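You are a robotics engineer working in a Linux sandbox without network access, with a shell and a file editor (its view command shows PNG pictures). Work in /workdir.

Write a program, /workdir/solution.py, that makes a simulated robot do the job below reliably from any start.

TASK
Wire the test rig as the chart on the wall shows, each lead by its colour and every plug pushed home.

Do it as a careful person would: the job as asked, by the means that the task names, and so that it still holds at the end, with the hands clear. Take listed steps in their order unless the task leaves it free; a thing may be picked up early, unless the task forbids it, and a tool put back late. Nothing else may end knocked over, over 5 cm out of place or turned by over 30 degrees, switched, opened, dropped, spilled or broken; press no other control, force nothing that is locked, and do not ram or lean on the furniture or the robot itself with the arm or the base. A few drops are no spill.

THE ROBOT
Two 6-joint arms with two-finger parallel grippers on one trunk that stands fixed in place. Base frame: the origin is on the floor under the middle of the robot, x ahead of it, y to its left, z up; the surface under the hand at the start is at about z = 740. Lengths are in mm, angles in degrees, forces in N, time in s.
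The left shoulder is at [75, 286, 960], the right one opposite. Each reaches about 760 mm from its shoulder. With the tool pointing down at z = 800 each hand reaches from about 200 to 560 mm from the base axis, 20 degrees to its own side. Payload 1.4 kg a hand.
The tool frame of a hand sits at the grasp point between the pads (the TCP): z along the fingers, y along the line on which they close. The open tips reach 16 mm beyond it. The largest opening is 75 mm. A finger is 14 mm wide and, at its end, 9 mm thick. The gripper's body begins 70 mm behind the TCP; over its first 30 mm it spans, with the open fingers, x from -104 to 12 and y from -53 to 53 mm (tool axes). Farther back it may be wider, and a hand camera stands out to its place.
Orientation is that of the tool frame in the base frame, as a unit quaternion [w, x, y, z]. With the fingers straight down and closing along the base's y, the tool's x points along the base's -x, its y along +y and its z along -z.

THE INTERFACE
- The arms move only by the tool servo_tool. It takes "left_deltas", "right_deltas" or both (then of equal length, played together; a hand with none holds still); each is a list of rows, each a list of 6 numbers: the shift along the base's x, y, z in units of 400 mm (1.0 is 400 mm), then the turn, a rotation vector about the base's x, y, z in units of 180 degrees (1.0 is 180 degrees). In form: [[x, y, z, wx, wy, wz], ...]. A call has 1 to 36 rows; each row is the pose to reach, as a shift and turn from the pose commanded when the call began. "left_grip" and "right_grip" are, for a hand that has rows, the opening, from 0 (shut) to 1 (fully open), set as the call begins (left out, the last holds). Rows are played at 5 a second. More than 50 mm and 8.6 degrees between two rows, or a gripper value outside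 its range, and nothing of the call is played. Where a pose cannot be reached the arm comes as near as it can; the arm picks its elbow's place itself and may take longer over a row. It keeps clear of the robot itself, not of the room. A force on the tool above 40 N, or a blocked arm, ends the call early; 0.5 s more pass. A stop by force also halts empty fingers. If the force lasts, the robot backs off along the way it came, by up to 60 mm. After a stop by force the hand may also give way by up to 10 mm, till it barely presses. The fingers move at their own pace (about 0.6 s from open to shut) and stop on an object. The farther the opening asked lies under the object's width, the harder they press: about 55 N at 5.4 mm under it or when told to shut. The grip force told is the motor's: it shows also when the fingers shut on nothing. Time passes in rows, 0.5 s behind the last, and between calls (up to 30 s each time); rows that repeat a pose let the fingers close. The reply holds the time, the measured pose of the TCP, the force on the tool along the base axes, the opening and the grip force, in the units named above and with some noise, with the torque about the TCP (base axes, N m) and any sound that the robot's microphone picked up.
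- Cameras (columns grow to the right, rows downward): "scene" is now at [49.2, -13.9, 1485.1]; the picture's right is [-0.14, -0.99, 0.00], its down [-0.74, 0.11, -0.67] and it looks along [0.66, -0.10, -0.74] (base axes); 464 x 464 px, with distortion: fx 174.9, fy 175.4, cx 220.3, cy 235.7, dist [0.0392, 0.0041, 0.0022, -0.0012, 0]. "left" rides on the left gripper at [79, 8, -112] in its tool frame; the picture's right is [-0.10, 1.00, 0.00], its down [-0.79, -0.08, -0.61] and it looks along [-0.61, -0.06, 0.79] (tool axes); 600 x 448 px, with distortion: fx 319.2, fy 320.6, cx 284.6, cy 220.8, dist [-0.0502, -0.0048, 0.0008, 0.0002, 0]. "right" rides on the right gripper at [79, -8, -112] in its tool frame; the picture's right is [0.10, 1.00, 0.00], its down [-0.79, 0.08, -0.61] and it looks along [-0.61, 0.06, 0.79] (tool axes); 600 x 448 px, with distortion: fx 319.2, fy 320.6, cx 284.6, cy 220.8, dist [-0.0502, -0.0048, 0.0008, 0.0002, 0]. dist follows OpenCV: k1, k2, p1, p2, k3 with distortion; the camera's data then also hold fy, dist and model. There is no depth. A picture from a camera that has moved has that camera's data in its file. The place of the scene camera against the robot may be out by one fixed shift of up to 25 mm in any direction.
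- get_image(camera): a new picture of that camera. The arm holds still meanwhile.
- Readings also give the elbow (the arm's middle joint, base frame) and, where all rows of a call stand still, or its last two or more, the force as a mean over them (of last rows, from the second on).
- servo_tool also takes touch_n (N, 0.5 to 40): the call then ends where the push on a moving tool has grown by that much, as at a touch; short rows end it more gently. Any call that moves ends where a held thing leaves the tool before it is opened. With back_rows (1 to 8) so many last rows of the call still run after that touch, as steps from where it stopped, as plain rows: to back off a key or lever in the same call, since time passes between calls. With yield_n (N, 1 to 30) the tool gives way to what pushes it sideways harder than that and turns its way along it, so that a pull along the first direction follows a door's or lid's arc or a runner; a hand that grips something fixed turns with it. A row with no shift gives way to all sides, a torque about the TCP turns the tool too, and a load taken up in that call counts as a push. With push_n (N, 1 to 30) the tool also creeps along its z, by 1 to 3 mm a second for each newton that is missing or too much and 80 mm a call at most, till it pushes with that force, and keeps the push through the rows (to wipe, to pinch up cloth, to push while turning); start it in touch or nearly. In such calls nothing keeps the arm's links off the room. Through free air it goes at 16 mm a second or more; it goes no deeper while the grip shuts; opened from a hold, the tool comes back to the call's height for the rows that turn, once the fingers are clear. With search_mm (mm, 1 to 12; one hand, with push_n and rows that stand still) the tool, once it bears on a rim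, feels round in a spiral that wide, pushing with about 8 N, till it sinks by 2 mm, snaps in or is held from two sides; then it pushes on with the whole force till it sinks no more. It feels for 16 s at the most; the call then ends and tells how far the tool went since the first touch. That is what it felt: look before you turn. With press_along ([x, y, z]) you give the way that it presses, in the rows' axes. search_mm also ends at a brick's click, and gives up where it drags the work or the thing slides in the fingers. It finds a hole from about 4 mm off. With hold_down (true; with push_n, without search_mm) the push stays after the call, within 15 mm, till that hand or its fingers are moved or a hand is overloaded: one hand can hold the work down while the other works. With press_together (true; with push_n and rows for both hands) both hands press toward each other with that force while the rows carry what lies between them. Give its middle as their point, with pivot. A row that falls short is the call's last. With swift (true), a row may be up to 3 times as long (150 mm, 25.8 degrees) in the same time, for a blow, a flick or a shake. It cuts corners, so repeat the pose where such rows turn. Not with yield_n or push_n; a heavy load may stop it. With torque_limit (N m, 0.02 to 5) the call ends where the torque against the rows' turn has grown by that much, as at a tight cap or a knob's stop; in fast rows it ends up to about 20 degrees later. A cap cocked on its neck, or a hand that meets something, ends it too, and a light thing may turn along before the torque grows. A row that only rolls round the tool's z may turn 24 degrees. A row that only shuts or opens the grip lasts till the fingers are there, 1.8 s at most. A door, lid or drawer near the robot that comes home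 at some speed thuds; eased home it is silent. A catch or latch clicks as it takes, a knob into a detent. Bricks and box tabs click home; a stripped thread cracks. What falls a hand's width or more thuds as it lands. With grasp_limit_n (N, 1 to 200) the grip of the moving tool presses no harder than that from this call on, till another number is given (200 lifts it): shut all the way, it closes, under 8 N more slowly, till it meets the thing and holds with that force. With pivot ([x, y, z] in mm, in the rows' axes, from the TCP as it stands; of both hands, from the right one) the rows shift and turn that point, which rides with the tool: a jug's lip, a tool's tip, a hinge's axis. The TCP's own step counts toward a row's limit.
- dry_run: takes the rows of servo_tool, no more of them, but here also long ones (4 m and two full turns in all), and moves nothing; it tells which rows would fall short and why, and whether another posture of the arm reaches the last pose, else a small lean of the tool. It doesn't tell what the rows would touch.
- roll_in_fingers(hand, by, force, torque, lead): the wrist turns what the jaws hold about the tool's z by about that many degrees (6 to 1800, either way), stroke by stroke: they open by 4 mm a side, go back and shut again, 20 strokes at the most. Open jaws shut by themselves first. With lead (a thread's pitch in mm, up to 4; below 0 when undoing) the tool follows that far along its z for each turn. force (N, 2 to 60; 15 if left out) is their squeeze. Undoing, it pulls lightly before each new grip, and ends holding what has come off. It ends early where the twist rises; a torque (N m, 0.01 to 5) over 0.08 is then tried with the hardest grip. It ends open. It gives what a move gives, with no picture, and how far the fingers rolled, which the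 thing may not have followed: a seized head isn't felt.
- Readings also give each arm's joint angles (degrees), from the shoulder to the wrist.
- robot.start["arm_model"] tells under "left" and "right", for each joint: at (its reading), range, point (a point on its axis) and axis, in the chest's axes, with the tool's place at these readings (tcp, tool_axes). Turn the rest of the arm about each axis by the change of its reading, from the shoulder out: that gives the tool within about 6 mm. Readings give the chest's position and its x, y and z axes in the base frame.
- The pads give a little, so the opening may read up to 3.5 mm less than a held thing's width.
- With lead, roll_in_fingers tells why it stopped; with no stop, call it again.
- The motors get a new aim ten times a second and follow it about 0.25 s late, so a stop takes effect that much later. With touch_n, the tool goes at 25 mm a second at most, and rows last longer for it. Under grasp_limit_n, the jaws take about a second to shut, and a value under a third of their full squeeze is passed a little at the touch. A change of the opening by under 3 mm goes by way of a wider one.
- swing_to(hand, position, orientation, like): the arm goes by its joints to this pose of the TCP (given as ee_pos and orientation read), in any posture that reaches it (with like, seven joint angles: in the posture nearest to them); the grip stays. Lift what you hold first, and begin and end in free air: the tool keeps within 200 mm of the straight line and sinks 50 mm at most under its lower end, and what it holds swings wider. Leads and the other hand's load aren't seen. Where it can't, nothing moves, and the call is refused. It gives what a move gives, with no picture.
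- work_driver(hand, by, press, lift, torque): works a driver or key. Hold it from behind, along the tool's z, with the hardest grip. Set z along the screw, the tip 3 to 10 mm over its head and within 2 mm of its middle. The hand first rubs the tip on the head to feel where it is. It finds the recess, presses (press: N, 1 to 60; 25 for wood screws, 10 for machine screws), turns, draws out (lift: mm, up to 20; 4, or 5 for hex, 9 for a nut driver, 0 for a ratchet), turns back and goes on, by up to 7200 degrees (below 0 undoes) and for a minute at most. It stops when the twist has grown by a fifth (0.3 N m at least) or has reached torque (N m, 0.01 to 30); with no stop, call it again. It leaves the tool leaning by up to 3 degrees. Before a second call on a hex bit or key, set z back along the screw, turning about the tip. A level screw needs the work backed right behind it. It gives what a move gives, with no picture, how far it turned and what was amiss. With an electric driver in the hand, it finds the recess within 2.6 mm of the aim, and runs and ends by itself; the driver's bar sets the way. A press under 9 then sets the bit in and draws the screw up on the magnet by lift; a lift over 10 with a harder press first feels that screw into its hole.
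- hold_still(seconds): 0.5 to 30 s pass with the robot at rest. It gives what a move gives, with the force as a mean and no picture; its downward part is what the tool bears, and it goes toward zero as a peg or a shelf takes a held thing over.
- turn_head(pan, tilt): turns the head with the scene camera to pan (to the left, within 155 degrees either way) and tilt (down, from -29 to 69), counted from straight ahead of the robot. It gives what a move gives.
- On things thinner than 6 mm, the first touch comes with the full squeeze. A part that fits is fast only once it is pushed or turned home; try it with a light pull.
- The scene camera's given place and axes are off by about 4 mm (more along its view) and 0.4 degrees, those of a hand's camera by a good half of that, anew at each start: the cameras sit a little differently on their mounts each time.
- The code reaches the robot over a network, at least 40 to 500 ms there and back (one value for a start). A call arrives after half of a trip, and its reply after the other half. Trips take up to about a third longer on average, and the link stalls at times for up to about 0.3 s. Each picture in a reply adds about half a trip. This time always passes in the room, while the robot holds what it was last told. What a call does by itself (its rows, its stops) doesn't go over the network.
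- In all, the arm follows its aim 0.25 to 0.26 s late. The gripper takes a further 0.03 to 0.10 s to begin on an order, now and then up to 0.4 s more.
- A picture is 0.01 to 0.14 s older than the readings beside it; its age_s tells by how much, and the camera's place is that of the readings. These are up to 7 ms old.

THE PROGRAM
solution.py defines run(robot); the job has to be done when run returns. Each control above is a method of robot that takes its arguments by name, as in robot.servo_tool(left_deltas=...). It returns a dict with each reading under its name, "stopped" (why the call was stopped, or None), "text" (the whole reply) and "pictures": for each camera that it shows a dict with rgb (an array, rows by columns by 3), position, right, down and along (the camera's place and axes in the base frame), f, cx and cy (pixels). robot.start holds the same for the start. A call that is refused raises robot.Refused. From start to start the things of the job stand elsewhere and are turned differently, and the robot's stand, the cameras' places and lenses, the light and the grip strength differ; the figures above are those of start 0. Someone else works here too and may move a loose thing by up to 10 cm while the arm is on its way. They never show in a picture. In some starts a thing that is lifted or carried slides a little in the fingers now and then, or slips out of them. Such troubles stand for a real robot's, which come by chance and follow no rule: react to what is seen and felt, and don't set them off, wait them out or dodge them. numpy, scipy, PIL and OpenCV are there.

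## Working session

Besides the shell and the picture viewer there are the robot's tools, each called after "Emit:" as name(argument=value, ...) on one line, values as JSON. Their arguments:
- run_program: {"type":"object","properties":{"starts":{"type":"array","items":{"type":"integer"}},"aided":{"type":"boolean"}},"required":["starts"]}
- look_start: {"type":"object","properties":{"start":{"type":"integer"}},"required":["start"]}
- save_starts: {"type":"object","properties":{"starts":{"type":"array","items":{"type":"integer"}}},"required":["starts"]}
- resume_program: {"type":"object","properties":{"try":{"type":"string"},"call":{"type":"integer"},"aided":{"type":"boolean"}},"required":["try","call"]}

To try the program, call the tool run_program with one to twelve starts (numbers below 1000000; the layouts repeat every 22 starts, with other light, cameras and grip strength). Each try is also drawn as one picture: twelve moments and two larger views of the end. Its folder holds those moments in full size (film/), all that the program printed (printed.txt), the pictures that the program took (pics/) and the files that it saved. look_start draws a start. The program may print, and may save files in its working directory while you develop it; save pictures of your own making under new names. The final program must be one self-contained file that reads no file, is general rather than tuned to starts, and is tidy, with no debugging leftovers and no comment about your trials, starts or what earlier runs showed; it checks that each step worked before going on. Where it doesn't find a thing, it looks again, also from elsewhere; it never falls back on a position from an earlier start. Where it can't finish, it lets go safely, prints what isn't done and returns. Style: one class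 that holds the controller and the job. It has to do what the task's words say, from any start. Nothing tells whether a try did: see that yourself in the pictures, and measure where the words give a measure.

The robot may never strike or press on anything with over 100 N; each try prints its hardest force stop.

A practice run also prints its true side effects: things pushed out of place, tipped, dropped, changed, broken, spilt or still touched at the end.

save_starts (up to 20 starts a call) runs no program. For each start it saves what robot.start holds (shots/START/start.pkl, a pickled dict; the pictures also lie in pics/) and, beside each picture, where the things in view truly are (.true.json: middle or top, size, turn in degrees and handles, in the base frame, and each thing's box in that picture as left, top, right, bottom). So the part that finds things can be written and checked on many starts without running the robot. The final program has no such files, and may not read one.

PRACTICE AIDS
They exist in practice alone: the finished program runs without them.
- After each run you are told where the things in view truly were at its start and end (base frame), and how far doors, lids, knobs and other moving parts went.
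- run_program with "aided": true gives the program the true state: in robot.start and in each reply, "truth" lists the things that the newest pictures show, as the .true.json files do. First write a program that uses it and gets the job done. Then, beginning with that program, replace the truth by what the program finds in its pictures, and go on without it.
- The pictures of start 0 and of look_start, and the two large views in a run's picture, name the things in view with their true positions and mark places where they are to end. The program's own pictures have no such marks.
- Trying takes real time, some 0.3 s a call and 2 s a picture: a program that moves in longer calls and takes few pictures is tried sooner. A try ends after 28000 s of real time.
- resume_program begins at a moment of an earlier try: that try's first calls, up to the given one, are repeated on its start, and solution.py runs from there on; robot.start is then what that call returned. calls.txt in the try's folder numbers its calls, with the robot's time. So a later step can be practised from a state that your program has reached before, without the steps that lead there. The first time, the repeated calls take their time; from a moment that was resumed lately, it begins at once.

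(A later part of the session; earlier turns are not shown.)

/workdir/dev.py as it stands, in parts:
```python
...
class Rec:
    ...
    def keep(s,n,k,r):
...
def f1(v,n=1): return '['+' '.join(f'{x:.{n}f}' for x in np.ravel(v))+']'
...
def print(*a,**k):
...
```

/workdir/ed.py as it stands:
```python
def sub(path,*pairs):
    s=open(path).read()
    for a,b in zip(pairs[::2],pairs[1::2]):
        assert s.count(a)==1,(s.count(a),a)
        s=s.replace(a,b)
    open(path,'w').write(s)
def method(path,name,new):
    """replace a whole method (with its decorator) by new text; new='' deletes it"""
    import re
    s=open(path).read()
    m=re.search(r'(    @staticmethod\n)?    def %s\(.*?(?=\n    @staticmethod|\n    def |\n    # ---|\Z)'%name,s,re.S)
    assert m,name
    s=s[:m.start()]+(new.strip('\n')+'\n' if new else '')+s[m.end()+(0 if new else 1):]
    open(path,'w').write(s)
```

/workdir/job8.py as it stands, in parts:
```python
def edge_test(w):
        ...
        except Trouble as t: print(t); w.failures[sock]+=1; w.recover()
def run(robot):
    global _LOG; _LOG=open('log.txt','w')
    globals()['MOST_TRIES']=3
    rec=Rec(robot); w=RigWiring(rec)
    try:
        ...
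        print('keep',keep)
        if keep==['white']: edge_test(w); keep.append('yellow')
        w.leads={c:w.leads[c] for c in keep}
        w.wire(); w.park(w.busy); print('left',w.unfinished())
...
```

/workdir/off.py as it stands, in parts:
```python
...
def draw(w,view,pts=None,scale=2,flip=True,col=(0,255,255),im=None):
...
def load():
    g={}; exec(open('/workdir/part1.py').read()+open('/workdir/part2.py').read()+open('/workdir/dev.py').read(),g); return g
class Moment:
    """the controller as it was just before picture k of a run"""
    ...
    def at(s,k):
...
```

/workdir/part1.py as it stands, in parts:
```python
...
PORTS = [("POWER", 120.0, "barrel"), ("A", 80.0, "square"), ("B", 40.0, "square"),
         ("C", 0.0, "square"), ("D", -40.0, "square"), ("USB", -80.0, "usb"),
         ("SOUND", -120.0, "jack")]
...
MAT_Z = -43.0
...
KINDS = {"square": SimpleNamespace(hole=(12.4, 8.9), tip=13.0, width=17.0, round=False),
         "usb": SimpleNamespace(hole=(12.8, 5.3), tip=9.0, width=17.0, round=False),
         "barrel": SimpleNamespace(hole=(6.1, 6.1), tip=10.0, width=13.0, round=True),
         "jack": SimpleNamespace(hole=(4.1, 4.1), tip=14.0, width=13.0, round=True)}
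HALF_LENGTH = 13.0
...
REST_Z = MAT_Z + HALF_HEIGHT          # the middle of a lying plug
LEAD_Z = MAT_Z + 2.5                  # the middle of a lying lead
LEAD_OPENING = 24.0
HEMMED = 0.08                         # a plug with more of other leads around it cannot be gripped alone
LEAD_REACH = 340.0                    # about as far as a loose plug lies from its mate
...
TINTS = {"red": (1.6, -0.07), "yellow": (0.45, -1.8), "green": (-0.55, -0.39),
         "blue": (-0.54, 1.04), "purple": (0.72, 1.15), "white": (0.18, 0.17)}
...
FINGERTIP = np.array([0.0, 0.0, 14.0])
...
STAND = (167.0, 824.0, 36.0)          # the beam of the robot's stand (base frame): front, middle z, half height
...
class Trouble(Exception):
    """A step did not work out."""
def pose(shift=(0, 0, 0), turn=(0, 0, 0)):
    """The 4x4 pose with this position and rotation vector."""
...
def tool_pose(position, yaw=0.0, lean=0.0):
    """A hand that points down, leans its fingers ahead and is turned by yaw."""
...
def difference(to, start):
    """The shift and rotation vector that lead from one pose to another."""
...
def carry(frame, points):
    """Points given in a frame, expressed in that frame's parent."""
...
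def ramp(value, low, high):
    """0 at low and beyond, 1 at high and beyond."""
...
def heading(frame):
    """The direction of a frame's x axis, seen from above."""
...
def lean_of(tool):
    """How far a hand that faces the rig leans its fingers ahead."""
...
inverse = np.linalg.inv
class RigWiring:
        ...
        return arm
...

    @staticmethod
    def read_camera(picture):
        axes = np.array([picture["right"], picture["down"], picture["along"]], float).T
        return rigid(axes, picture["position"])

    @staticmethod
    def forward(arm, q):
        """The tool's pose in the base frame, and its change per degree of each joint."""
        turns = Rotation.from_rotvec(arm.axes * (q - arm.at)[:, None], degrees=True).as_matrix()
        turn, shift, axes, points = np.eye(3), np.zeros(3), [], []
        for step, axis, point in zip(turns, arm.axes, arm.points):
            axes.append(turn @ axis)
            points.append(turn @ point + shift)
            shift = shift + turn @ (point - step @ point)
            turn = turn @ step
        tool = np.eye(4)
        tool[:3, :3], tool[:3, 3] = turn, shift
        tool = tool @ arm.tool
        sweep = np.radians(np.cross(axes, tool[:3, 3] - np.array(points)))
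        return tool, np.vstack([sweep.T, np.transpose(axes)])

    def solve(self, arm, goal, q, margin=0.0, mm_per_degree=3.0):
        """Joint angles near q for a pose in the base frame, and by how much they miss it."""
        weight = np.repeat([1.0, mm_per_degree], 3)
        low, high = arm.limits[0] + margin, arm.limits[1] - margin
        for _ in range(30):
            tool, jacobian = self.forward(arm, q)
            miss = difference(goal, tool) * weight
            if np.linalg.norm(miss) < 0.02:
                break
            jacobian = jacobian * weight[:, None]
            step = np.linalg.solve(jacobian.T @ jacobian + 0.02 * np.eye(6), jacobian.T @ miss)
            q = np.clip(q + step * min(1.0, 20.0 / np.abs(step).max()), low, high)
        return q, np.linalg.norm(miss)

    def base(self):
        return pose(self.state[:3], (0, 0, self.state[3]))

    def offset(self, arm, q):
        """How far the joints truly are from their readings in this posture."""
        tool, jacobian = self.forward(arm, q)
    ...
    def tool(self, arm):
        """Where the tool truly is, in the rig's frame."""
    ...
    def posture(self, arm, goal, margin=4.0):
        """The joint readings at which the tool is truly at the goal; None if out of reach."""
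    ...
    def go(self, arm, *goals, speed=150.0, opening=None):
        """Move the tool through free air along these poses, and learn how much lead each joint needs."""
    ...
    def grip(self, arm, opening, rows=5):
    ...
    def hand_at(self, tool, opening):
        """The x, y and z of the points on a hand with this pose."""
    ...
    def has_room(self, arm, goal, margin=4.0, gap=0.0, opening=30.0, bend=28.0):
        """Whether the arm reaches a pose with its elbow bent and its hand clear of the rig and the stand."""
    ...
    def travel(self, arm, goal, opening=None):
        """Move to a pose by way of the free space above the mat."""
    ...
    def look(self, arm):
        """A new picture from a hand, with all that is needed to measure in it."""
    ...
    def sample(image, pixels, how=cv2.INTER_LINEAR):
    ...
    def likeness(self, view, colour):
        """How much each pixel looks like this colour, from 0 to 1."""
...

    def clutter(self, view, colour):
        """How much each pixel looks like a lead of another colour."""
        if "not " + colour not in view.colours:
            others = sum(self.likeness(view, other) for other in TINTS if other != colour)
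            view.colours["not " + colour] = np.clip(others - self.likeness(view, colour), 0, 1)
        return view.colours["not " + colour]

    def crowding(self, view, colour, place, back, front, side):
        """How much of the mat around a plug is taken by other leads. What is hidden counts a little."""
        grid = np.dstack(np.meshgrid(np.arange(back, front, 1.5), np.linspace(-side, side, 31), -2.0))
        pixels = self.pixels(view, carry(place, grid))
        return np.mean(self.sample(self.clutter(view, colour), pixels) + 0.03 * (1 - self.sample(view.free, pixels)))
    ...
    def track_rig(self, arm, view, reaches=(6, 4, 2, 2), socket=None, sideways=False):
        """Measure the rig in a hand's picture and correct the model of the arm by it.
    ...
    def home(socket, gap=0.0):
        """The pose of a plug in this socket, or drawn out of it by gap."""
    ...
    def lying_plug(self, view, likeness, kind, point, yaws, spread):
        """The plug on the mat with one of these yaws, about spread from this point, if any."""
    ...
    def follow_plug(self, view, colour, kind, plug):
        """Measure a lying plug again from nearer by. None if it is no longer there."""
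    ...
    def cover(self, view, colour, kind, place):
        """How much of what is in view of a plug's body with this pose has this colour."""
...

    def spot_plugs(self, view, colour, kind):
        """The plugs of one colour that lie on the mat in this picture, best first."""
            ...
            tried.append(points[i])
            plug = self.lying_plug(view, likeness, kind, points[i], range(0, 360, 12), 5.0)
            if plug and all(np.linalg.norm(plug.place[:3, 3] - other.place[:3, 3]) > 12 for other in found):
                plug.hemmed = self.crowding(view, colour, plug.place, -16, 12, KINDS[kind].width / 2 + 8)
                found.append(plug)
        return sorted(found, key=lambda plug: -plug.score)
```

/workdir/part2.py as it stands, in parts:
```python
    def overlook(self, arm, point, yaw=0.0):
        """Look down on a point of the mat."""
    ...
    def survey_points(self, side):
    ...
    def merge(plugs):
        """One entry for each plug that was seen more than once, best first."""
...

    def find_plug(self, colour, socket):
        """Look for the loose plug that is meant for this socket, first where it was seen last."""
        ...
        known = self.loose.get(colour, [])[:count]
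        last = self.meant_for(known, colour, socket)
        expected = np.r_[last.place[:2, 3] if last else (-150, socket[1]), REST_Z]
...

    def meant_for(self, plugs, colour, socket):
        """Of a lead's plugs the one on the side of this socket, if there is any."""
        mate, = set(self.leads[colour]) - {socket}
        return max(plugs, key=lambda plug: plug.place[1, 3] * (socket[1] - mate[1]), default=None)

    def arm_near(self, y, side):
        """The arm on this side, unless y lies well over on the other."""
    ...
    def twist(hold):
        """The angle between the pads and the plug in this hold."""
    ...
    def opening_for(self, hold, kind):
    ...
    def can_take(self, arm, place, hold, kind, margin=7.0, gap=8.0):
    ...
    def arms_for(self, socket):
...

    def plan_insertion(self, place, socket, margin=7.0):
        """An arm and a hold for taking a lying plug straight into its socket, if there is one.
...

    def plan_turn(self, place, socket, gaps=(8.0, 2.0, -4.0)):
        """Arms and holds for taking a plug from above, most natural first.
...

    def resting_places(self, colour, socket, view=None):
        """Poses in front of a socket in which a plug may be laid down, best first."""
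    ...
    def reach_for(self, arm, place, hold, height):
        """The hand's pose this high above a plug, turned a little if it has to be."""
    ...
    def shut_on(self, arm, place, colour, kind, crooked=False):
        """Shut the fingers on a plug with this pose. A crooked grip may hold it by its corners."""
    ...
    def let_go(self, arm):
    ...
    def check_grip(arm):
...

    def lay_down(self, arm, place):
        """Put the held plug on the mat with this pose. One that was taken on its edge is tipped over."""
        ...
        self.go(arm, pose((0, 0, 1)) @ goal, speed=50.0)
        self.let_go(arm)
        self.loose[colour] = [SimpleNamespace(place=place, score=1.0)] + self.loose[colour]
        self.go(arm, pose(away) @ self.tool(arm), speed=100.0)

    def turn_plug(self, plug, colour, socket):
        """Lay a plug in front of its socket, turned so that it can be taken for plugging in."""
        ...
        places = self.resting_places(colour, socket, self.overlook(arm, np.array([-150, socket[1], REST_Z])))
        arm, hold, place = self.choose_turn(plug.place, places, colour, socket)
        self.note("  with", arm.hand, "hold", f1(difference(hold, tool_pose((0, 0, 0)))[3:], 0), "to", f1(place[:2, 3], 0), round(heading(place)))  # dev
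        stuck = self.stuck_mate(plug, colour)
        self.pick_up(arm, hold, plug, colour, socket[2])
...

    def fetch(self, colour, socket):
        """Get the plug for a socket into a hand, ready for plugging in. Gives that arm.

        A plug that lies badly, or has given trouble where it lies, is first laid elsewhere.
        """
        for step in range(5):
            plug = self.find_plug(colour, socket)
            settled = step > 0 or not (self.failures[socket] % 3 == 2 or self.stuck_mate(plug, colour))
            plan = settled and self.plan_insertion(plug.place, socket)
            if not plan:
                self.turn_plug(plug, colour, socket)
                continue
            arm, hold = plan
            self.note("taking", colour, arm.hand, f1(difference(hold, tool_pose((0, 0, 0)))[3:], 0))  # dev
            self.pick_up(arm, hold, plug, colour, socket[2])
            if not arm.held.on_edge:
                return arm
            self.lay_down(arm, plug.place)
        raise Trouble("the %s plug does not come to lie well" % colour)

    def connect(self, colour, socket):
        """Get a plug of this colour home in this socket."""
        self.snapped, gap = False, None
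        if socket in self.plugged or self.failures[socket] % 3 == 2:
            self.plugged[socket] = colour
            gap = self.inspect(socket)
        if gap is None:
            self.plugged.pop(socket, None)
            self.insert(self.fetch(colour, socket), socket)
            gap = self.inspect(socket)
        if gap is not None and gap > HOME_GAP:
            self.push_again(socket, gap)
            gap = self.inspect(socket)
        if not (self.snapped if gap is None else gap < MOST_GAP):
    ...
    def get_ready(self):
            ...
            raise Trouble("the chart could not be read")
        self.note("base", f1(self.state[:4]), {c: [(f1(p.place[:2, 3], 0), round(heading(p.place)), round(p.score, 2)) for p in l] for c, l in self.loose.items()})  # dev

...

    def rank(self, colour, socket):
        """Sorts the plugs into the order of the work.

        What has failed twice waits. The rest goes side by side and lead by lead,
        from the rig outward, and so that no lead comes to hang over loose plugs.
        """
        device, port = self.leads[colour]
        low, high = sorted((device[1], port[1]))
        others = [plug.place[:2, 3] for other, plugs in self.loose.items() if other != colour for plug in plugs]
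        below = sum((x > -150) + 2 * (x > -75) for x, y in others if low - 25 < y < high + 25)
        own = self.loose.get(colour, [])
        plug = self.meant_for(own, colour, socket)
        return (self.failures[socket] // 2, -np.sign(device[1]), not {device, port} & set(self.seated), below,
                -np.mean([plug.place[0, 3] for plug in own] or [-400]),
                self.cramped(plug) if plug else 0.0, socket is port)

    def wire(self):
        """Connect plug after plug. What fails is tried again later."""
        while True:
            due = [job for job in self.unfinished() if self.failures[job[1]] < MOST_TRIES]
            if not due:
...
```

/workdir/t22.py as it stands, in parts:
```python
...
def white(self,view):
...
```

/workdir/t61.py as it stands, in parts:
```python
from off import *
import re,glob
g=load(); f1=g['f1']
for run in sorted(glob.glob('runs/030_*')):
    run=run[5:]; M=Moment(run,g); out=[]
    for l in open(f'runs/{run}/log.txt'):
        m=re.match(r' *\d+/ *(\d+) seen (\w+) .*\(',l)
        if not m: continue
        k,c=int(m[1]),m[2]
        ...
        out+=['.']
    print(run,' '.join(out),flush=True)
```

View /workdir/tmp/a.png

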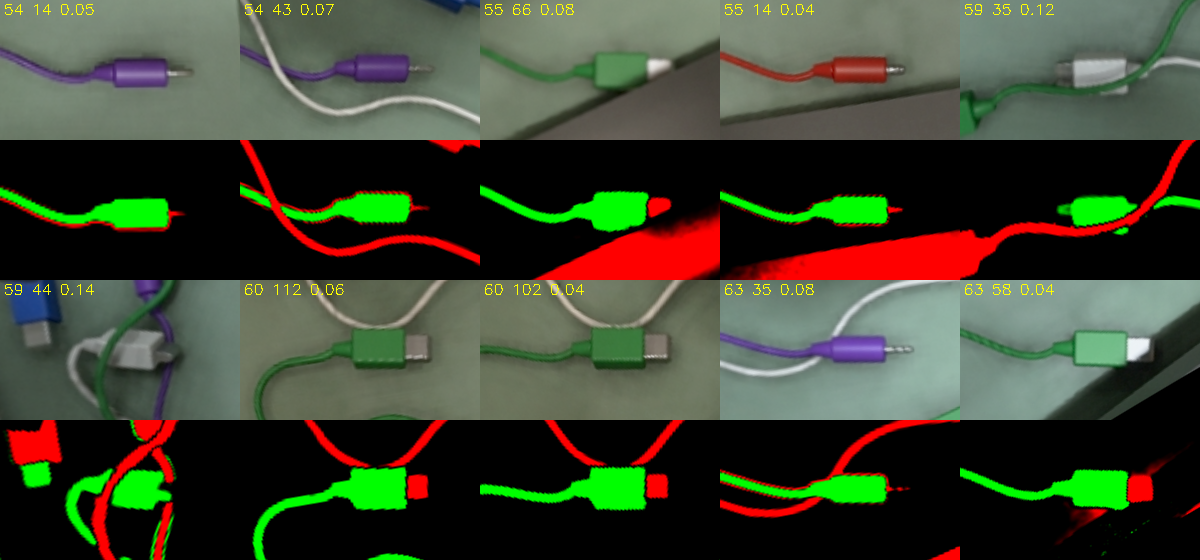

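```bash
cd /workdir && cat > tmp/e1.py <<'E'
from ed import *
method('part1.py','clutter','''
    def clutter(self, view, colour):
        """How much each pixel looks like a lead of another colour. The blurred rims of coloured ones look white."""
        if "not " + colour not in view.colours:
            others = sum(self.likeness(view, other) for other in TINTS if other not in (colour, "white"))
            if colour != "white":
                rim = cv2.dilate(self.likeness(view, colour), np.ones((5, 5), np.uint8))
                others = others + self.likeness(view, "white") * (1 - rim)
            view.colours["not " + colour] = np.minimum(others, 1)
        return view.colours["not " + colour]
''')
sub('part1.py','HEMMED = 0.08 ','HEMMED = 0.05 ')
P='part2.py'
method(P,'find_plug','''
    @staticmethod
    def supposed(point):
        """A plug that should lie about here, but has not been seen there."""
        return SimpleNamespace(place=pose((*point[:2], REST_Z)), score=0.0, hemmed=0.0)

    def find_plug(self, colour, socket):
        """Look for the loose plug that is meant for this socket, first where it was seen last.

        One that cannot be seen from anywhere is supposed to be hidden near there.
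        """
        mate = self.mate(colour, socket)
        count = 1 if mate in self.plugged else 2
        points = self.survey_points(1) + self.survey_points(-1)
        known = self.loose.get(colour, [])[:count]
        last = self.meant_for(known, colour, socket)
        expected = np.r_[last.place[:2, 3] if last else (-150, socket[1]), REST_Z]
        if mate in self.plugged:
            anchor = np.array([-40, mate[1], REST_Z])
            expected = anchor + (expected - anchor) * min(1.0, LEAD_REACH / np.linalg.norm(expected - anchor))
        points.sort(key=lambda point: np.linalg.norm(point - expected))
        found, yaw = [], (0, 35, -35)[self.failures[socket] % 3]
        for point in [expected] + points:
            view = self.overlook(self.arm_near(point[1], socket[1]), point, yaw)
            found = self.merge(found + (self.spot_plugs(view, colour, socket[2]) if view else []))[:count]
            sure = [plug for plug in found if plug.score > 0.75]
            self.note("seen", colour, f1(point[:2], 0), [(f1(p.place[:2, 3], 0), round(heading(p.place)), f1([p.score, p.hemmed], 2)) for p in found])  # dev
            near = [plug for plug in sure if np.linalg.norm(plug.place[:3, 3] - expected) < 120]
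            if len(sure) == count:
                break
            if near and len(known) == count:
                found = near[:1] + [plug for plug in known if plug is not last]
                break
        if len(found) < count:
            unseen = [plug.place[:3, 3] for plug in known] + [expected]
            unseen.sort(key=lambda point: -sum(np.linalg.norm(point - plug.place[:3, 3]) for plug in found))
            found.append(self.supposed(unseen[0]))
        self.loose[colour] = found
        return self.meant_for(found, colour, socket)

    def mate(self, colour, socket):
        """The other socket of a lead."""
        device, port = self.leads[colour]
        return port if socket == device else device
''')
method(P,'meant_for','''
    def meant_for(self, plugs, colour, socket):
        """Of a lead's plugs the one on the side of this socket, if there is any."""
        side = socket[1] - self.mate(colour, socket)[1]
        return max(plugs, key=lambda plug: plug.place[1, 3] * side, default=None)
''')
method(P,'plan_insertion','''
    def can_insert(self, arm, socket, lean):
        return all(self.posture(arm, self.home(socket, gap) @ self.hold(lean), 7.0) is not None for gap in (0, 45))

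    def plan_insertion(self, place, socket):
        """An arm and a hold for taking a lying plug straight into its socket, if there is one.

        The fingers flare, so the hand has to lean back to get a plug home.
        """
        for arm in self.arms_for(socket):
            for lean, yaw in ((45, 0), (45, 10), (45, -10), (40, 0), (40, 10), (40, -10)):
                hold = self.hold(lean, yaw)
                if self.can_take(arm, place, hold, socket[2]) and self.can_insert(arm, socket, lean):
                    return arm, hold
        return None
''')
method(P,'plan_turn','''
    def holds_from_above(self, place, socket):
        """Arms and holds for taking a plug from above, most natural first.

        Near the stand or the rig the hand has to be twisted against the plug. With
        each hold comes the one that results when the shutting jaws turn the plug.
        """
        options = sorted(itertools.product((15, 0, -12, 30, 45), (0, 12, -12, 24, -24, 35, -35), (0, 180),
                                           range(1 + (socket in PORTS))),
                         key=lambda o: abs(o[0] - 12) / 15 + abs(o[1]) / 6 + o[2] / 30 + 4 * o[3])
        for lean, yaw, flip, other in options:
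            arm, hold = self.arms_for(socket)[other], self.hold(lean, yaw + flip, -2.0)
            over_lead = flip and lean < 10 and abs(yaw) > 12
            if not over_lead and self.can_take(arm, place, hold, socket[2], gap=6.0):
                yield arm, hold, self.hold(lean, flip, -2.0)
''')
method(P,'resting_places','''
    def resting_places(self, colour, socket, view, yaws):
        """Poses in front of a socket in which a plug may be laid down, best first."""
        mate = self.mate(colour, socket)
        side = np.sign(socket[1] - mate[1])
        options = []
        for x, shift, yaw in itertools.product((-90, -120, -150, -185, -220), (-90, -60, -30, 0, 30), yaws):
            place = pose((x, socket[1] + side * shift, REST_Z), (0, 0, side * yaw))
            slack = LEAD_REACH - np.linalg.norm(place[:2, 3] - (-40, mate[1]))
            if mate not in self.plugged or slack > 30:
                cost = abs(x + 115) / 100 + abs(shift + 10) / 100 + abs(yaw - 40) / 50
                options.append((cost + (40 * self.crowding(view, colour, place, -40, 32, 28) if view else 0), place))
        return [place for _, place in sorted(options, key=lambda option: option[0])]

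    def plan_turn(self, start, colour, socket):
        """How to bring a plug to where it can be taken for plugging in: arm, hold, new place and next hold.

        There is no next hold if the hand has to let go of the plug there. None if the plug is out of reach.
        """
        holds = list(itertools.islice(self.holds_from_above(start, socket), 10))
        holds = holds[self.failures[socket] % 4:] or holds
        if not holds:
            return None
        view = self.overlook(self.arms_for(socket)[0], np.array([-150, socket[1], REST_Z]))
        final, places = self.hold(45), self.resting_places(colour, socket, view, (40, 20, 60, 0))
        for place, (arm, hold, aligned) in itertools.product(places[:50], holds[:4]):
            if aligned[1, 1] > 0 and self.can_insert(arm, socket, 45) and all(
                    self.can_take(arm, place, either, socket[2], 10.0, 14.0) for either in (final, aligned)):
                return arm, hold, place, final
        places = self.resting_places(colour, socket, view, (40, 70, 100, 130, 0, -40, -90))
        for place, (arm, hold, aligned) in itertools.product(places, holds[:6]):
            if self.can_take(arm, place, aligned, socket[2], 9.0) and any(
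                    self.can_take(self.arms_for(socket)[0], place, self.hold(lean), socket[2], 12.0, 25.0)
                    for lean in (15, 0)):
                return arm, hold, place, None
        return None

    def lead_grips(self, view, colour, socket, end):
        """Poses on a lead near this end, along it and with bare mat for the fingers, best first."""
        own, others = self.likeness(view, colour), self.clutter(view, colour)
        grid = np.dstack(np.meshgrid(np.arange(-240.0, 240, 4), np.arange(-240.0, 240, 4), 0.0)) + (*end[:2], LEAD_Z)
        points = grid[self.sample(own, self.pixels(view, grid)) > 0.7]
        spans, mate = np.linalg.norm(points - end, axis=1), self.mate(colour, socket)
        hanging = (mate in self.plugged) & (np.linalg.norm(points[:, :2] - (-40, mate[1]), axis=1) < 110)
        points = points[(spans > 45) & ~hanging & (points[:, 0] < -30) & (np.abs(points[:, 1]) < 500)][:600]
        if len(points) == 0:
            return []
        patch = np.dstack(np.meshgrid(np.arange(-10.0, 23, 2), np.arange(-20.0, 21, 2), 0.0))
        between, options = np.abs(patch[..., 1]) < LEAD_OPENING / 2 - 3, []
        for yaw in range(-120, 121, 10):
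            pixels = self.pixels(view, points[:, None] + carry(pose(turn=(0, 0, yaw)), patch).reshape(-1, 3))
            lead, rest, free = (self.sample(layer, pixels).reshape(-1, *between.shape)
                                for layer in (own, others, view.free))
            through = (lead * between).max(1)[:, :11].mean(1)
            blocked = (rest + lead * ~between + 0.05 * (1 - free)).mean((1, 2))
            costs = np.linalg.norm(points - end, axis=1) / 100 + 60 * blocked + 3 * (1 - through) + abs(yaw) / 200
            options += [(costs[i], pose(points[i], (0, 0, yaw))) for i in np.nonzero((through > 0.6) & (blocked < 0.04))[0]]
        return [place for _, place in sorted(options, key=lambda option: option[0])]

    def plan_tug(self, view, colour, socket, end):
        """An arm, a grip on a lead and a hold for it, and the shifts that draw this end into the open."""
        for place in self.lead_grips(view, colour, socket, end)[:250]:
            away = (place[:3, 3] - end) * (1, 1, 0) / np.linalg.norm(place[:2, 3] - end[:2])
            goals = [np.array([x, end[1] + 70 * away[1], REST_Z]) for x in (-90, -120, -150, -180, -210)
                     if self.base()[0, 3] + STAND[0] + 75 < x]
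            goals.sort(key=lambda goal: abs(goal[0] + 130) / 300 + 40 * self.crowding(
                view, colour, pose(goal, (0, 0, heading(place))), -40, 40, 30))
            for arm, lean in itertools.product(self.arms_for((None, place[1, 3])), (10, -12, 30)):
                hold = pose((0, 0, 0.5)) @ self.hold(lean, 0, 0)
                if not all(self.has_room(arm, pose((0, 0, z)) @ place @ hold, 7.0, 4.0, LEAD_OPENING, 50.0)
                           for z in (0, 30)):
                    continue
                for goal in goals:
                    shift = (goal - end) * (1, 1, 0)
                    shifts = [25 * away + (0, 0, 12), shift - 40 * away + (0, 0, 35), shift + (0, 0, 4)]
                    room = [self.has_room(arm, pose(step) @ place @ hold, 5.0, 2.0, 10.0) for step in shifts]
                    if all(room[1:]):
                        return arm, place, hold, list(itertools.compress(shifts, room))
        return None
''')
method(P,'pick_up','''
    def locate(self, arm, view, plug, colour, kind):
        """Find a lying plug again in a hand's picture from near by."""
        point, yaws = np.r_[plug.place[:2, 3], REST_Z], heading(plug.place) + np.arange(-18, 19, 6)
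        found = self.lying_plug(view, self.likeness(view, colour), kind, point, yaws, 7.0)
        if found is None and self.cover(view, colour, kind, plug.place) < 0.3:
            raise Trouble("the %s plug is not where it was seen" % colour)
        self.note("  hover", found and (f1(found.place[:3, 3]), round(heading(found.place)), f1([found.score, found.share], 2)))  # dev
        return found or plug

    def close_in(self, arm, hold, plug, colour, kind):
        """Look how the fingertips miss their place around a plug. Gives the plug as now seen, and that miss."""
        view = self.look(arm)
        found = self.follow_plug(view, colour, kind, plug)
        if found is None and self.cover(view, colour, kind, plug.place) < 0.2:
            raise Trouble("the %s plug was lost from view" % colour)
        plug = found or plug
        miss = carry(inverse(plug.place) @ self.tool(arm), FINGERTIP) - carry(hold, FINGERTIP)
        self.note("  at", f1(plug.place[:3, 3]), round(heading(plug.place)), found and round(found.share, 2), "miss", f1(miss))  # dev
        return plug, miss

    def pick_up(self, arm, hold, plug, colour, kind):
        """Close in on a lying plug under the eye of the hand's camera, and grip it."""
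        others = [other for other in self.loose[colour] if other is not plug]
        self.travel(arm, self.reach_for(arm, plug.place, hold, 50), opening=self.opening_for(hold, kind))
        view = self.look(arm)
        self.track_rig(arm, view)
        plug, bias = self.locate(arm, view, plug, colour, kind), np.zeros(3)
        for height, tolerance in ((14, 0), (0, 1.0), (12, 0), (0, 1.15), (12, 0), (0, 1.5)):
            self.go(arm, self.reach_for(arm, plug.place, pose(bias) @ hold, height), speed=60.0)
            plug, miss = self.close_in(arm, hold, plug, colour, kind)
            if self.around(miss, kind, tolerance):
                break
            if height == 0:
                bias -= 0.7 * np.clip(miss, -6, 6)
        else:
            raise Trouble("the fingers did not get around the %s plug" % colour)
        self.shut_on(arm, plug.place, colour, kind, crooked=self.twist(hold) > 15)
        self.loose[colour] = others
        clear = plug.place @ pose((-30, 0, 4)) @ inverse(plug.place) @ self.tool(arm)
        if self.has_room(arm, clear, gap=8.0):      # out from under any lead that lies on the tip
            self.go(arm, clear, speed=80.0)

    @staticmethod
    def around(miss, kind, tolerance):
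        """Whether fingertips with this miss will grip a plug. A round one escapes if they are too high."""
        return np.all(np.abs(miss) < tolerance * np.array([3.0, 4.5, 3.5])) and not (KINDS[kind].round and miss[2] > 3.2)
''')
method(P,'lay_down','''
    def set_down(self, arm, goal):
        self.travel(arm, pose((0, 0, 20)) @ goal)
        self.go(arm, pose((0, 0, 1)) @ goal, speed=50.0)

    def lay_down(self, arm, place):
        """Put the held plug on the mat with this pose. One that was taken on its edge is tipped over."""
        colour, goal, away = arm.held.colour, place @ inverse(arm.held.place), np.array([0, 0, 35.0])
        for side in (1, -1) if arm.held.on_edge else ():
            tilted = place @ pose(turn=(52 * side, 0, 0)) @ inverse(arm.held.place)
            tilted[2, 3] += MAT_Z + 2 - self.hand_at(tilted, 24.0)[2].min()
            if self.has_room(arm, tilted, gap=20.0):
                goal, away = tilted, place[:3, :3] @ (0, -20 * side, 8)
                break
        self.set_down(arm, goal)
        self.let_go(arm)
        self.loose[colour] = [self.supposed(place[:3, 3])] + self.loose[colour]
        self.go(arm, pose(away) @ self.tool(arm), speed=100.0)

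    def regrip(self, arm, place, hold):
        """Set the held plug down and lean the hand into a new hold. The loosened fingers keep the plug straight."""
        colour, kind, others = arm.held.colour, arm.held.kind, self.loose[arm.held.colour]
        self.set_down(arm, place @ inverse(arm.held.place))
        self.check_grip(arm)
        point = (self.tool(arm) @ arm.held.place)[:3, 3]
        plug = SimpleNamespace(place=pose((*point[:2], REST_Z), (0, 0, heading(place))), doubt=4 * np.eye(6))
        arm.held, self.loose[colour] = None, [self.supposed(point)] + others
        self.grip(arm, KINDS[kind].width + 6, 4)
        plug = self.locate(arm, self.look(arm), plug, colour, kind)
        goal = pose(plug.place[:3, 3], (0, 0, heading(place))) @ hold
        for tolerance in (1.0, 1.3):
            self.go(arm, goal, speed=80.0)
            plug, miss = self.close_in(arm, hold, plug, colour, kind)
            if self.around(miss, kind, tolerance):
                self.shut_on(arm, plug.place, colour, kind)
                self.loose[colour] = others
                return
            goal = pose(plug.place[:3, :3] @ np.clip(-miss, -6, 6)) @ goal
        raise Trouble("the fingers did not get around the %s plug again" % colour)
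''')
method(P,'turn_plug','''
    def tug(self, plug, colour, socket):
        """Draw a hidden, hemmed in or badly lying plug into the open by its lead. Tells whether that was tried."""
        end = np.r_[plug.place[:2, 3], REST_Z]
        inward = np.sign(self.mate(colour, socket)[1] - socket[1])
        view = self.overlook(self.arm_near(end[1], socket[1]), end + (0, 60 * inward, 0))
        plan = view and self.plan_tug(view, colour, socket, end)
        self.note("tug", colour, f1(end[:2], 0), plan and (plan[0].hand, f1(plan[1][:2, 3], 0), round(heading(plan[1])), round(lean_of(plan[2])), f1(plan[3], 0)))  # dev
        if not plan:
            return False
        arm, place, hold, shifts = plan
        self.travel(arm, pose((0, 0, 30)) @ place @ hold, opening=LEAD_OPENING)
        view = self.look(arm)
        across = np.dstack(np.meshgrid(np.arange(-4.0, 5), np.arange(-14.0, 15), 0.0))
        seen = self.sample(self.likeness(view, colour), self.pixels(view, carry(place, across)))
        if seen.sum() < 8:
            raise Trouble("the %s lead is not where it was seen" % colour)
        goal = place @ pose((0, np.average(across[..., 1], weights=seen), 0)) @ hold
        self.go(arm, goal, speed=50.0)
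        self.grip(arm, 0.0, 6)
        self.note("  lead", round(seen.sum()), f1(difference(goal, place @ hold)[:3]), f1(difference(self.tool(arm), goal)[:3]), "width", arm.opening)  # dev
        if not 1.0 < arm.opening < 6.5:
            raise Trouble("the fingers did not shut on the %s lead alone" % colour)
        self.go(arm, *[pose(shift) @ goal for shift in shifts], speed=100.0)
        self.note("  drawn", arm.opening)  # dev
        self.let_go(arm)
        self.go(arm, pose((0, 0, 35)) @ self.tool(arm), speed=100.0)
        plug.place = pose(shifts[-1]) @ plug.place
        return True
''')
for m in ('cramped','stuck_mate','tow','choose_turn'): method(P,m,'')
method(P,'fetch','''
    def fetch(self, colour, socket):
        """Get the plug for a socket into a hand, ready for plugging in. Gives that arm.

        A plug that lies badly, or has given trouble where it lies, is first brought elsewhere.
        """
        tries, kind = self.failures[socket], socket[2]
        for step in range(6):
            plug = self.find_plug(colour, socket)
            tangled = step < 2 and (plug.hemmed > HEMMED or plug.score < 0.8) and tries % 2 == 0
            if (tangled or plug.score == 0 or (step, tries % 4) == (0, 3)) and self.tug(plug, colour, socket):
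                continue
            if plug.score == 0:
                raise Trouble("no loose %s plug was found" % colour)
            direct = (step, tries % 4) != (0, 2) and self.plan_insertion(plug.place, socket)
            plan = (*direct, None, None) if direct else self.plan_turn(plug.place, colour, socket)
            if not plan:
                if self.tug(plug, colour, socket):
                    continue
                raise Trouble("the %s plug is out of reach" % colour)
            arm, hold, place, final = plan
            self.note("taking", colour, arm.hand, f1(difference(hold, tool_pose((0, 0, 0)))[3:], 0), "" if direct else ("to", f1(place[:2, 3], 0), round(heading(place)), final is not None))  # dev
            self.pick_up(arm, hold, plug, colour, kind)
            if arm.held.on_edge or not direct and final is None:
                self.lay_down(arm, plug.place if direct else place)
                continue
            if not direct:
                self.regrip(arm, place, final)
            if not arm.held.on_edge:
                return arm
            self.lay_down(arm, place)
        raise Trouble("the %s plug does not come to lie well" % colour)
''')
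method(P,'rank','''
    def rank(self, colour, socket):
        """Sorts the plugs into the order of the work.

        What has failed twice waits. The rest goes side by side and lead by lead: upper leads
        before those that they lie on, and so that no lead comes to hang over loose plugs.
        Of a lead's plugs the one that lies nearer to the rig or to the stand goes first.
        """
        device, port = self.leads[colour]
        low, high = sorted((device[1], port[1]))
        others = [plug.place[:2, 3] for other, plugs in self.loose.items() if other != colour for plug in plugs]
        below = sum(ramp(x, -170, -30) ** 2 for x, y in others if low - 25 < y < high + 25)
        own = self.loose.get(colour, [])
        plug = self.meant_for(own, colour, socket)
        x = plug.place[0, 3] if plug else -150.0
        cramped = max(x + 70, self.base()[0, 3] + STAND[0] + 60 - x, 0.0)
        return (self.failures[socket] // 2, -np.sign(device[1]), not {device, port} & set(self.seated),
                any(plug.hemmed > 1.6 * HEMMED for plug in own), round(below, 1),
                -np.mean([plug.place[0, 3] for plug in own] or [-400]), -cramped, socket is port)
''')
sub(P,'''            if arm:
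                self.let_go(arm)
''','''            if arm:
                if arm.held or arm.opening < 21:
                    self.let_go(arm)
''',"f1(p.place[:2, 3], 0), round(heading(p.place)), round(p.score, 2)) for p in l]","f1(p.place[:2, 3], 0), round(heading(p.place)), f1([p.score, p.hemmed], 2)) for p in l]")
E
PYTHONPATH=. python tmp/e1.py && python t61.py
```

```text
030_start44 . . . . . .
030_start50 . . . . . . . . . .
030_start54 . . . . . 35p:0.03/0.84 . . 43p:0.03/1.15 . . . . .
030_start55 . . . . . 28r:0.00/0.86 . 29r:0.00/0.88 . . 66g:0.08/1.06 . 75g:0.09/1.10 . .
030_start56 . . . . . .
030_start57 . . . 33g:0.00/0.84 . . . . .
030_start58 . . . . . . . . .
030_start59 . . 28w:0.01/0.62 . 35w:0.12/0.78 . 44w:0.14/0.80 . 49w:0.16/0.90 .
030_start60 . . . . . . . . . . . . . . . . 102g:0.02/1.10 . 112g:0.04/1.11 .
030_start63 . . . 35p:0.04/1.10 . 44g:0.00/0.90 . . 58g:0.04/1.07 . 61g:0.02/1.02 . 67g:0.02/1.04 .
030_start64 . . . . . . . . . .
```

```bash
cd /workdir && cat > tmp/e1.py <<'E'
from ed import *
sub('part1.py','''    def spot_plugs(self, view, colour, kind):''','''    def trail(self, view, likeness, place):
        """How clearly a lead goes on from the back of a lying plug, from 0 to 1."""
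        radius, angle = np.meshgrid(np.arange(18.0, 40, 3), np.radians(np.arange(-40, 41, 3)))
        fan = np.dstack([-HALF_LENGTH - radius * np.cos(angle), radius * np.sin(angle), np.full_like(angle, -3.0)])
        return self.sample(likeness, self.pixels(view, carry(place, fan))).max(0).mean()

    def spot_plugs(self, view, colour, kind):''',
'''range(0, 360, 12), 5.0)
''','''range(0, 360, 12), 5.0)
            if plug and (self.trail(view, likeness, plug.place @ pose(turn=(0, 0, 180)))
                         > self.trail(view, likeness, plug.place) + 0.3):
                yaws = heading(plug.place) + np.arange(168, 193, 6)
                plug = self.lying_plug(view, likeness, kind, points[i], yaws, 5.0) or plug
''')
sub('part2.py','tangled = step < 2 and (plug.hemmed > HEMMED or plug.score < 0.8) and tries % 2 == 0',
 'tangled = step < 2 and tries % 4 < 2 and plug.hemmed * (1 + tries) > HEMMED')
E
PYTHONPATH=. python tmp/e1.py
cat > t63.py <<'E'
from off import *
from tools import mont
import time
g=load(); ims=[]; f1=g['f1']; pose=g['pose']; carry=g['carry']
for run,k,c,s in eval(sys.argv[1]):
    run='030_start%d'%run
    M=Moment(run,g); w,a,v=M.at(k); w.track_rig(a,v); kind={'red':'barrel','purple':'jack','white':'usb'}.get(c,'square')
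    w.leads={'red':(g['DEVICES'][0],g['PORTS'][0]),'green':(g['DEVICES'][3],g['PORTS'][4]),'white':(g['DEVICES'][4],g['PORTS'][5])}
    sock=w.leads[c][s]; ps=w.spot_plugs(v,c,kind); p=w.meant_for(ps,c,sock) if ps else w.supposed((-269,385))
    end=np.r_[p.place[:2,3],-36.5]; t=time.time(); plan=w.plan_tug(v,c,sock,end); t1=time.time()
    w.overlook=lambda *a:v; pt=w.plan_turn(p.place,c,sock)
    print(run,k,c,f1(end,0),round(g['heading'](p.place)),round(p.score,2),plan and (plan[0].hand,f1(plan[1][:2,3],0),round(g['heading'](plan[1])),round(g['lean_of'](plan[2])),f1(plan[3],0)),'%.1fs'%(t1-t),
      '| turn',pt and (pt[0].hand,f1(g['difference'](pt[1],g['tool_pose']((0,0,0)))[3:],0),f1(pt[2][:2,3],0),round(g['heading'](pt[2])),pt[3] is not None),'%.1fs'%(time.time()-t1))
    pts=[end]
    if plan:
        pts+=list(carry(plan[1],[(x,y,0) for x in range(-6,22,3) for y in (-12,12)]))+[plan[1][:3,3]+s*(1,1,0) for s in plan[3]]
    ims.append(draw(w,v,np.array(pts),1))
cv2.imwrite('tmp/a.png',mont(ims,3,0.72))
E
python t63.py "[(55,14,'red',0),(55,22,'red',0),(55,66,'green',1),(59,35,'white',1),(59,44,'white',1),(54,53,'white',0),(54,67,'white',0),(60,112,'green',0),(63,58,'green',1)]"
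```

```text
030_start55 14 red [-269 385 -36] 99 1.17 ('left', '[-261 337]', -50, -12, '[4 -25 12 142 -30 35 149 -69 4]') 0.0s | turn None 0.0s
030_start55 22 red [-269 385 -36] 0 0.0 ('left', '[-253 289]', -30, -12, '[4 -25 12 52 -30 35 59 -69 4]') 0.1s | turn ('left', '[-1 12 12]', '[-120 312]', 40, True) 0.1s
030_start55 66 green [-276 -11 -36] 115 1.06 ('right', '[-256 -55]', -20, -12, '[10 -23 12 50 -27 35 66 -64 4]') 0.0s | turn None 0.0s
030_start59 35 white [-141 -46 -36] 82 0.76 ('right', '[-149 -94]', -70, 10, '[-4 -25 12 28 -30 35 21 -69 4]') 0.1s | turn ('right', '[0 -15 0]', '[-120 -110]', 40, True) 0.0s
030_start59 44 white [-85 -83 -36] -161 0.8 ('right', '[-121 -151]', 30, 10, '[-12 -22 12 -47 -27 35 -65 -62 4]') 0.0s | turn ('right', '[-22 -2 -167]', '[-150 -110]', 100, False) 0.7s
030_start54 53 white [-36 -311 -36] -85 1.06 ('right', '[-36 -263]', 120, -12, '[0 25 12 -114 30 35 -114 70 4]') 0.1s | turn None 0.0s
030_start54 67 white [-31 -332 -36] -63 1.07 ('right', '[-55 -288]', -30, 30, '[-12 22 12 -70 26 35 -89 61 4]') 0.0s | turn None 0.0s
030_start60 112 green [-136 -146 -36] 70 1.11 ('right', '[-184 -150]', 30, -12, '[-25 -2 12 -4 -2 35 -44 -6 4]') 0.0s | turn ('right', '[0 -30 0]', '[-150 -208]', -60, True) 0.1s
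030_start63 58 green [-272 -8 -36] 127 1.07 ('right', '[-244 -44]', -20, -12, '[15 -20 12 37 -24 35 62 -55 4]') 0.0s | turn None 0.0s
```

View /workdir/tmp/a.png

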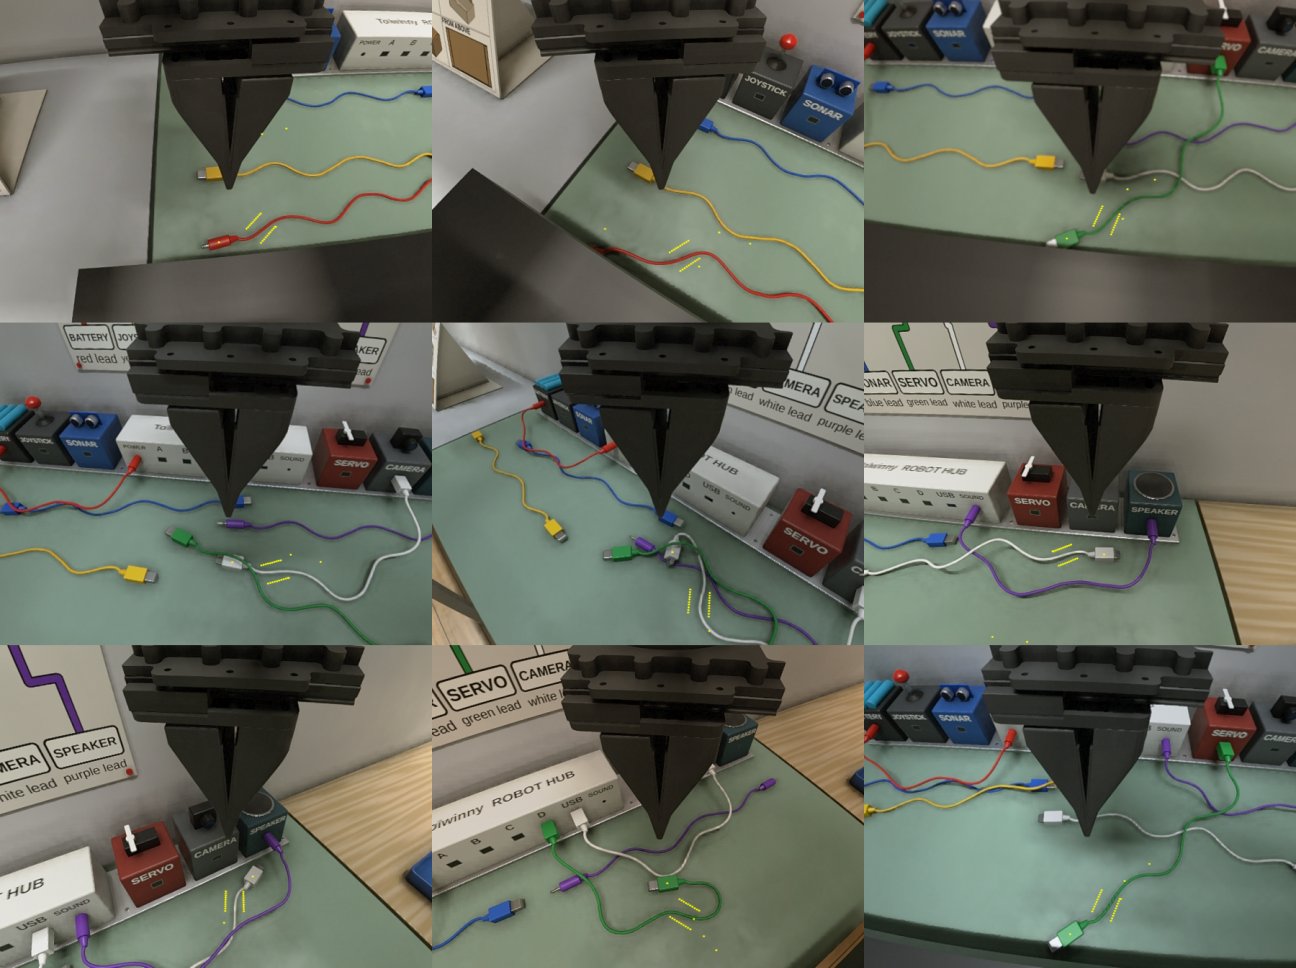

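```bash
cd /workdir && grep -E "=====|##|with|seen|width|taking" runs/030_start44/log.txt | sed 's/np.float64//g' | cut -c1-130 | head -24; python - <<'E'
s=open('job8.py').read()
s=s[s.index('def run(robot)'):].replace("        if keep==['white']: edge_test(w); keep.append('yellow')\n","").replace("MOST_TRIES']=3","MOST_TRIES']=4")
open('job8.py','w').write(s)
E
cat part1.py part2.py dev.py job8.py > solution.py
```

```text
## keep ['white']
  32/ 14 seen yellow [-187 406] [('[-186 405]', 95, (1.1))]
  39/ 17   width 15.6 54.4
  44/ 17 ===== yellow JOYSTICK clock 92.5 real 90
  46/ 18 seen yellow [-130 354] [('[-113 348]', 46, (0.99))]
  46/ 18 taking yellow left [0 -45 0]
  53/ 21   width 15.5 55.0
  74/ 25 seen yellow [-158 56] [('[-157 31]', -81, (1.12))]
  81/ 28   width 15.4 54.9
  86/ 28 ===== yellow B clock 187.0 real 168
  88/ 29 seen yellow [-130 55] [('[-115 54]', -68, (1.06))]
  88/ 29 taking yellow left [0 -45 0]
  95/ 32   width 15.5 55.0
 112/ 35 ===== white CAMERA clock 251.6 real 224
 114/ 36 seen white [-181 -410] [('[-179 -410]', -97, (1.08)), ('[-144 -56]', 84, (0.95))]
 114/ 36 taking white right [0 -45 0]
 121/ 39   width 15.6 54.3
 137/ 42 ===== white USB clock 312.9 real 276
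 139/ 43 seen white [-144 -56] [('[-143 -38]', 76, (1.08))]
 139/ 43 taking white right [0 -45 0]
 146/ 46   width 15.5 55.0
## left []
## clock 376.3 calls 162 pics 50 real 332
```

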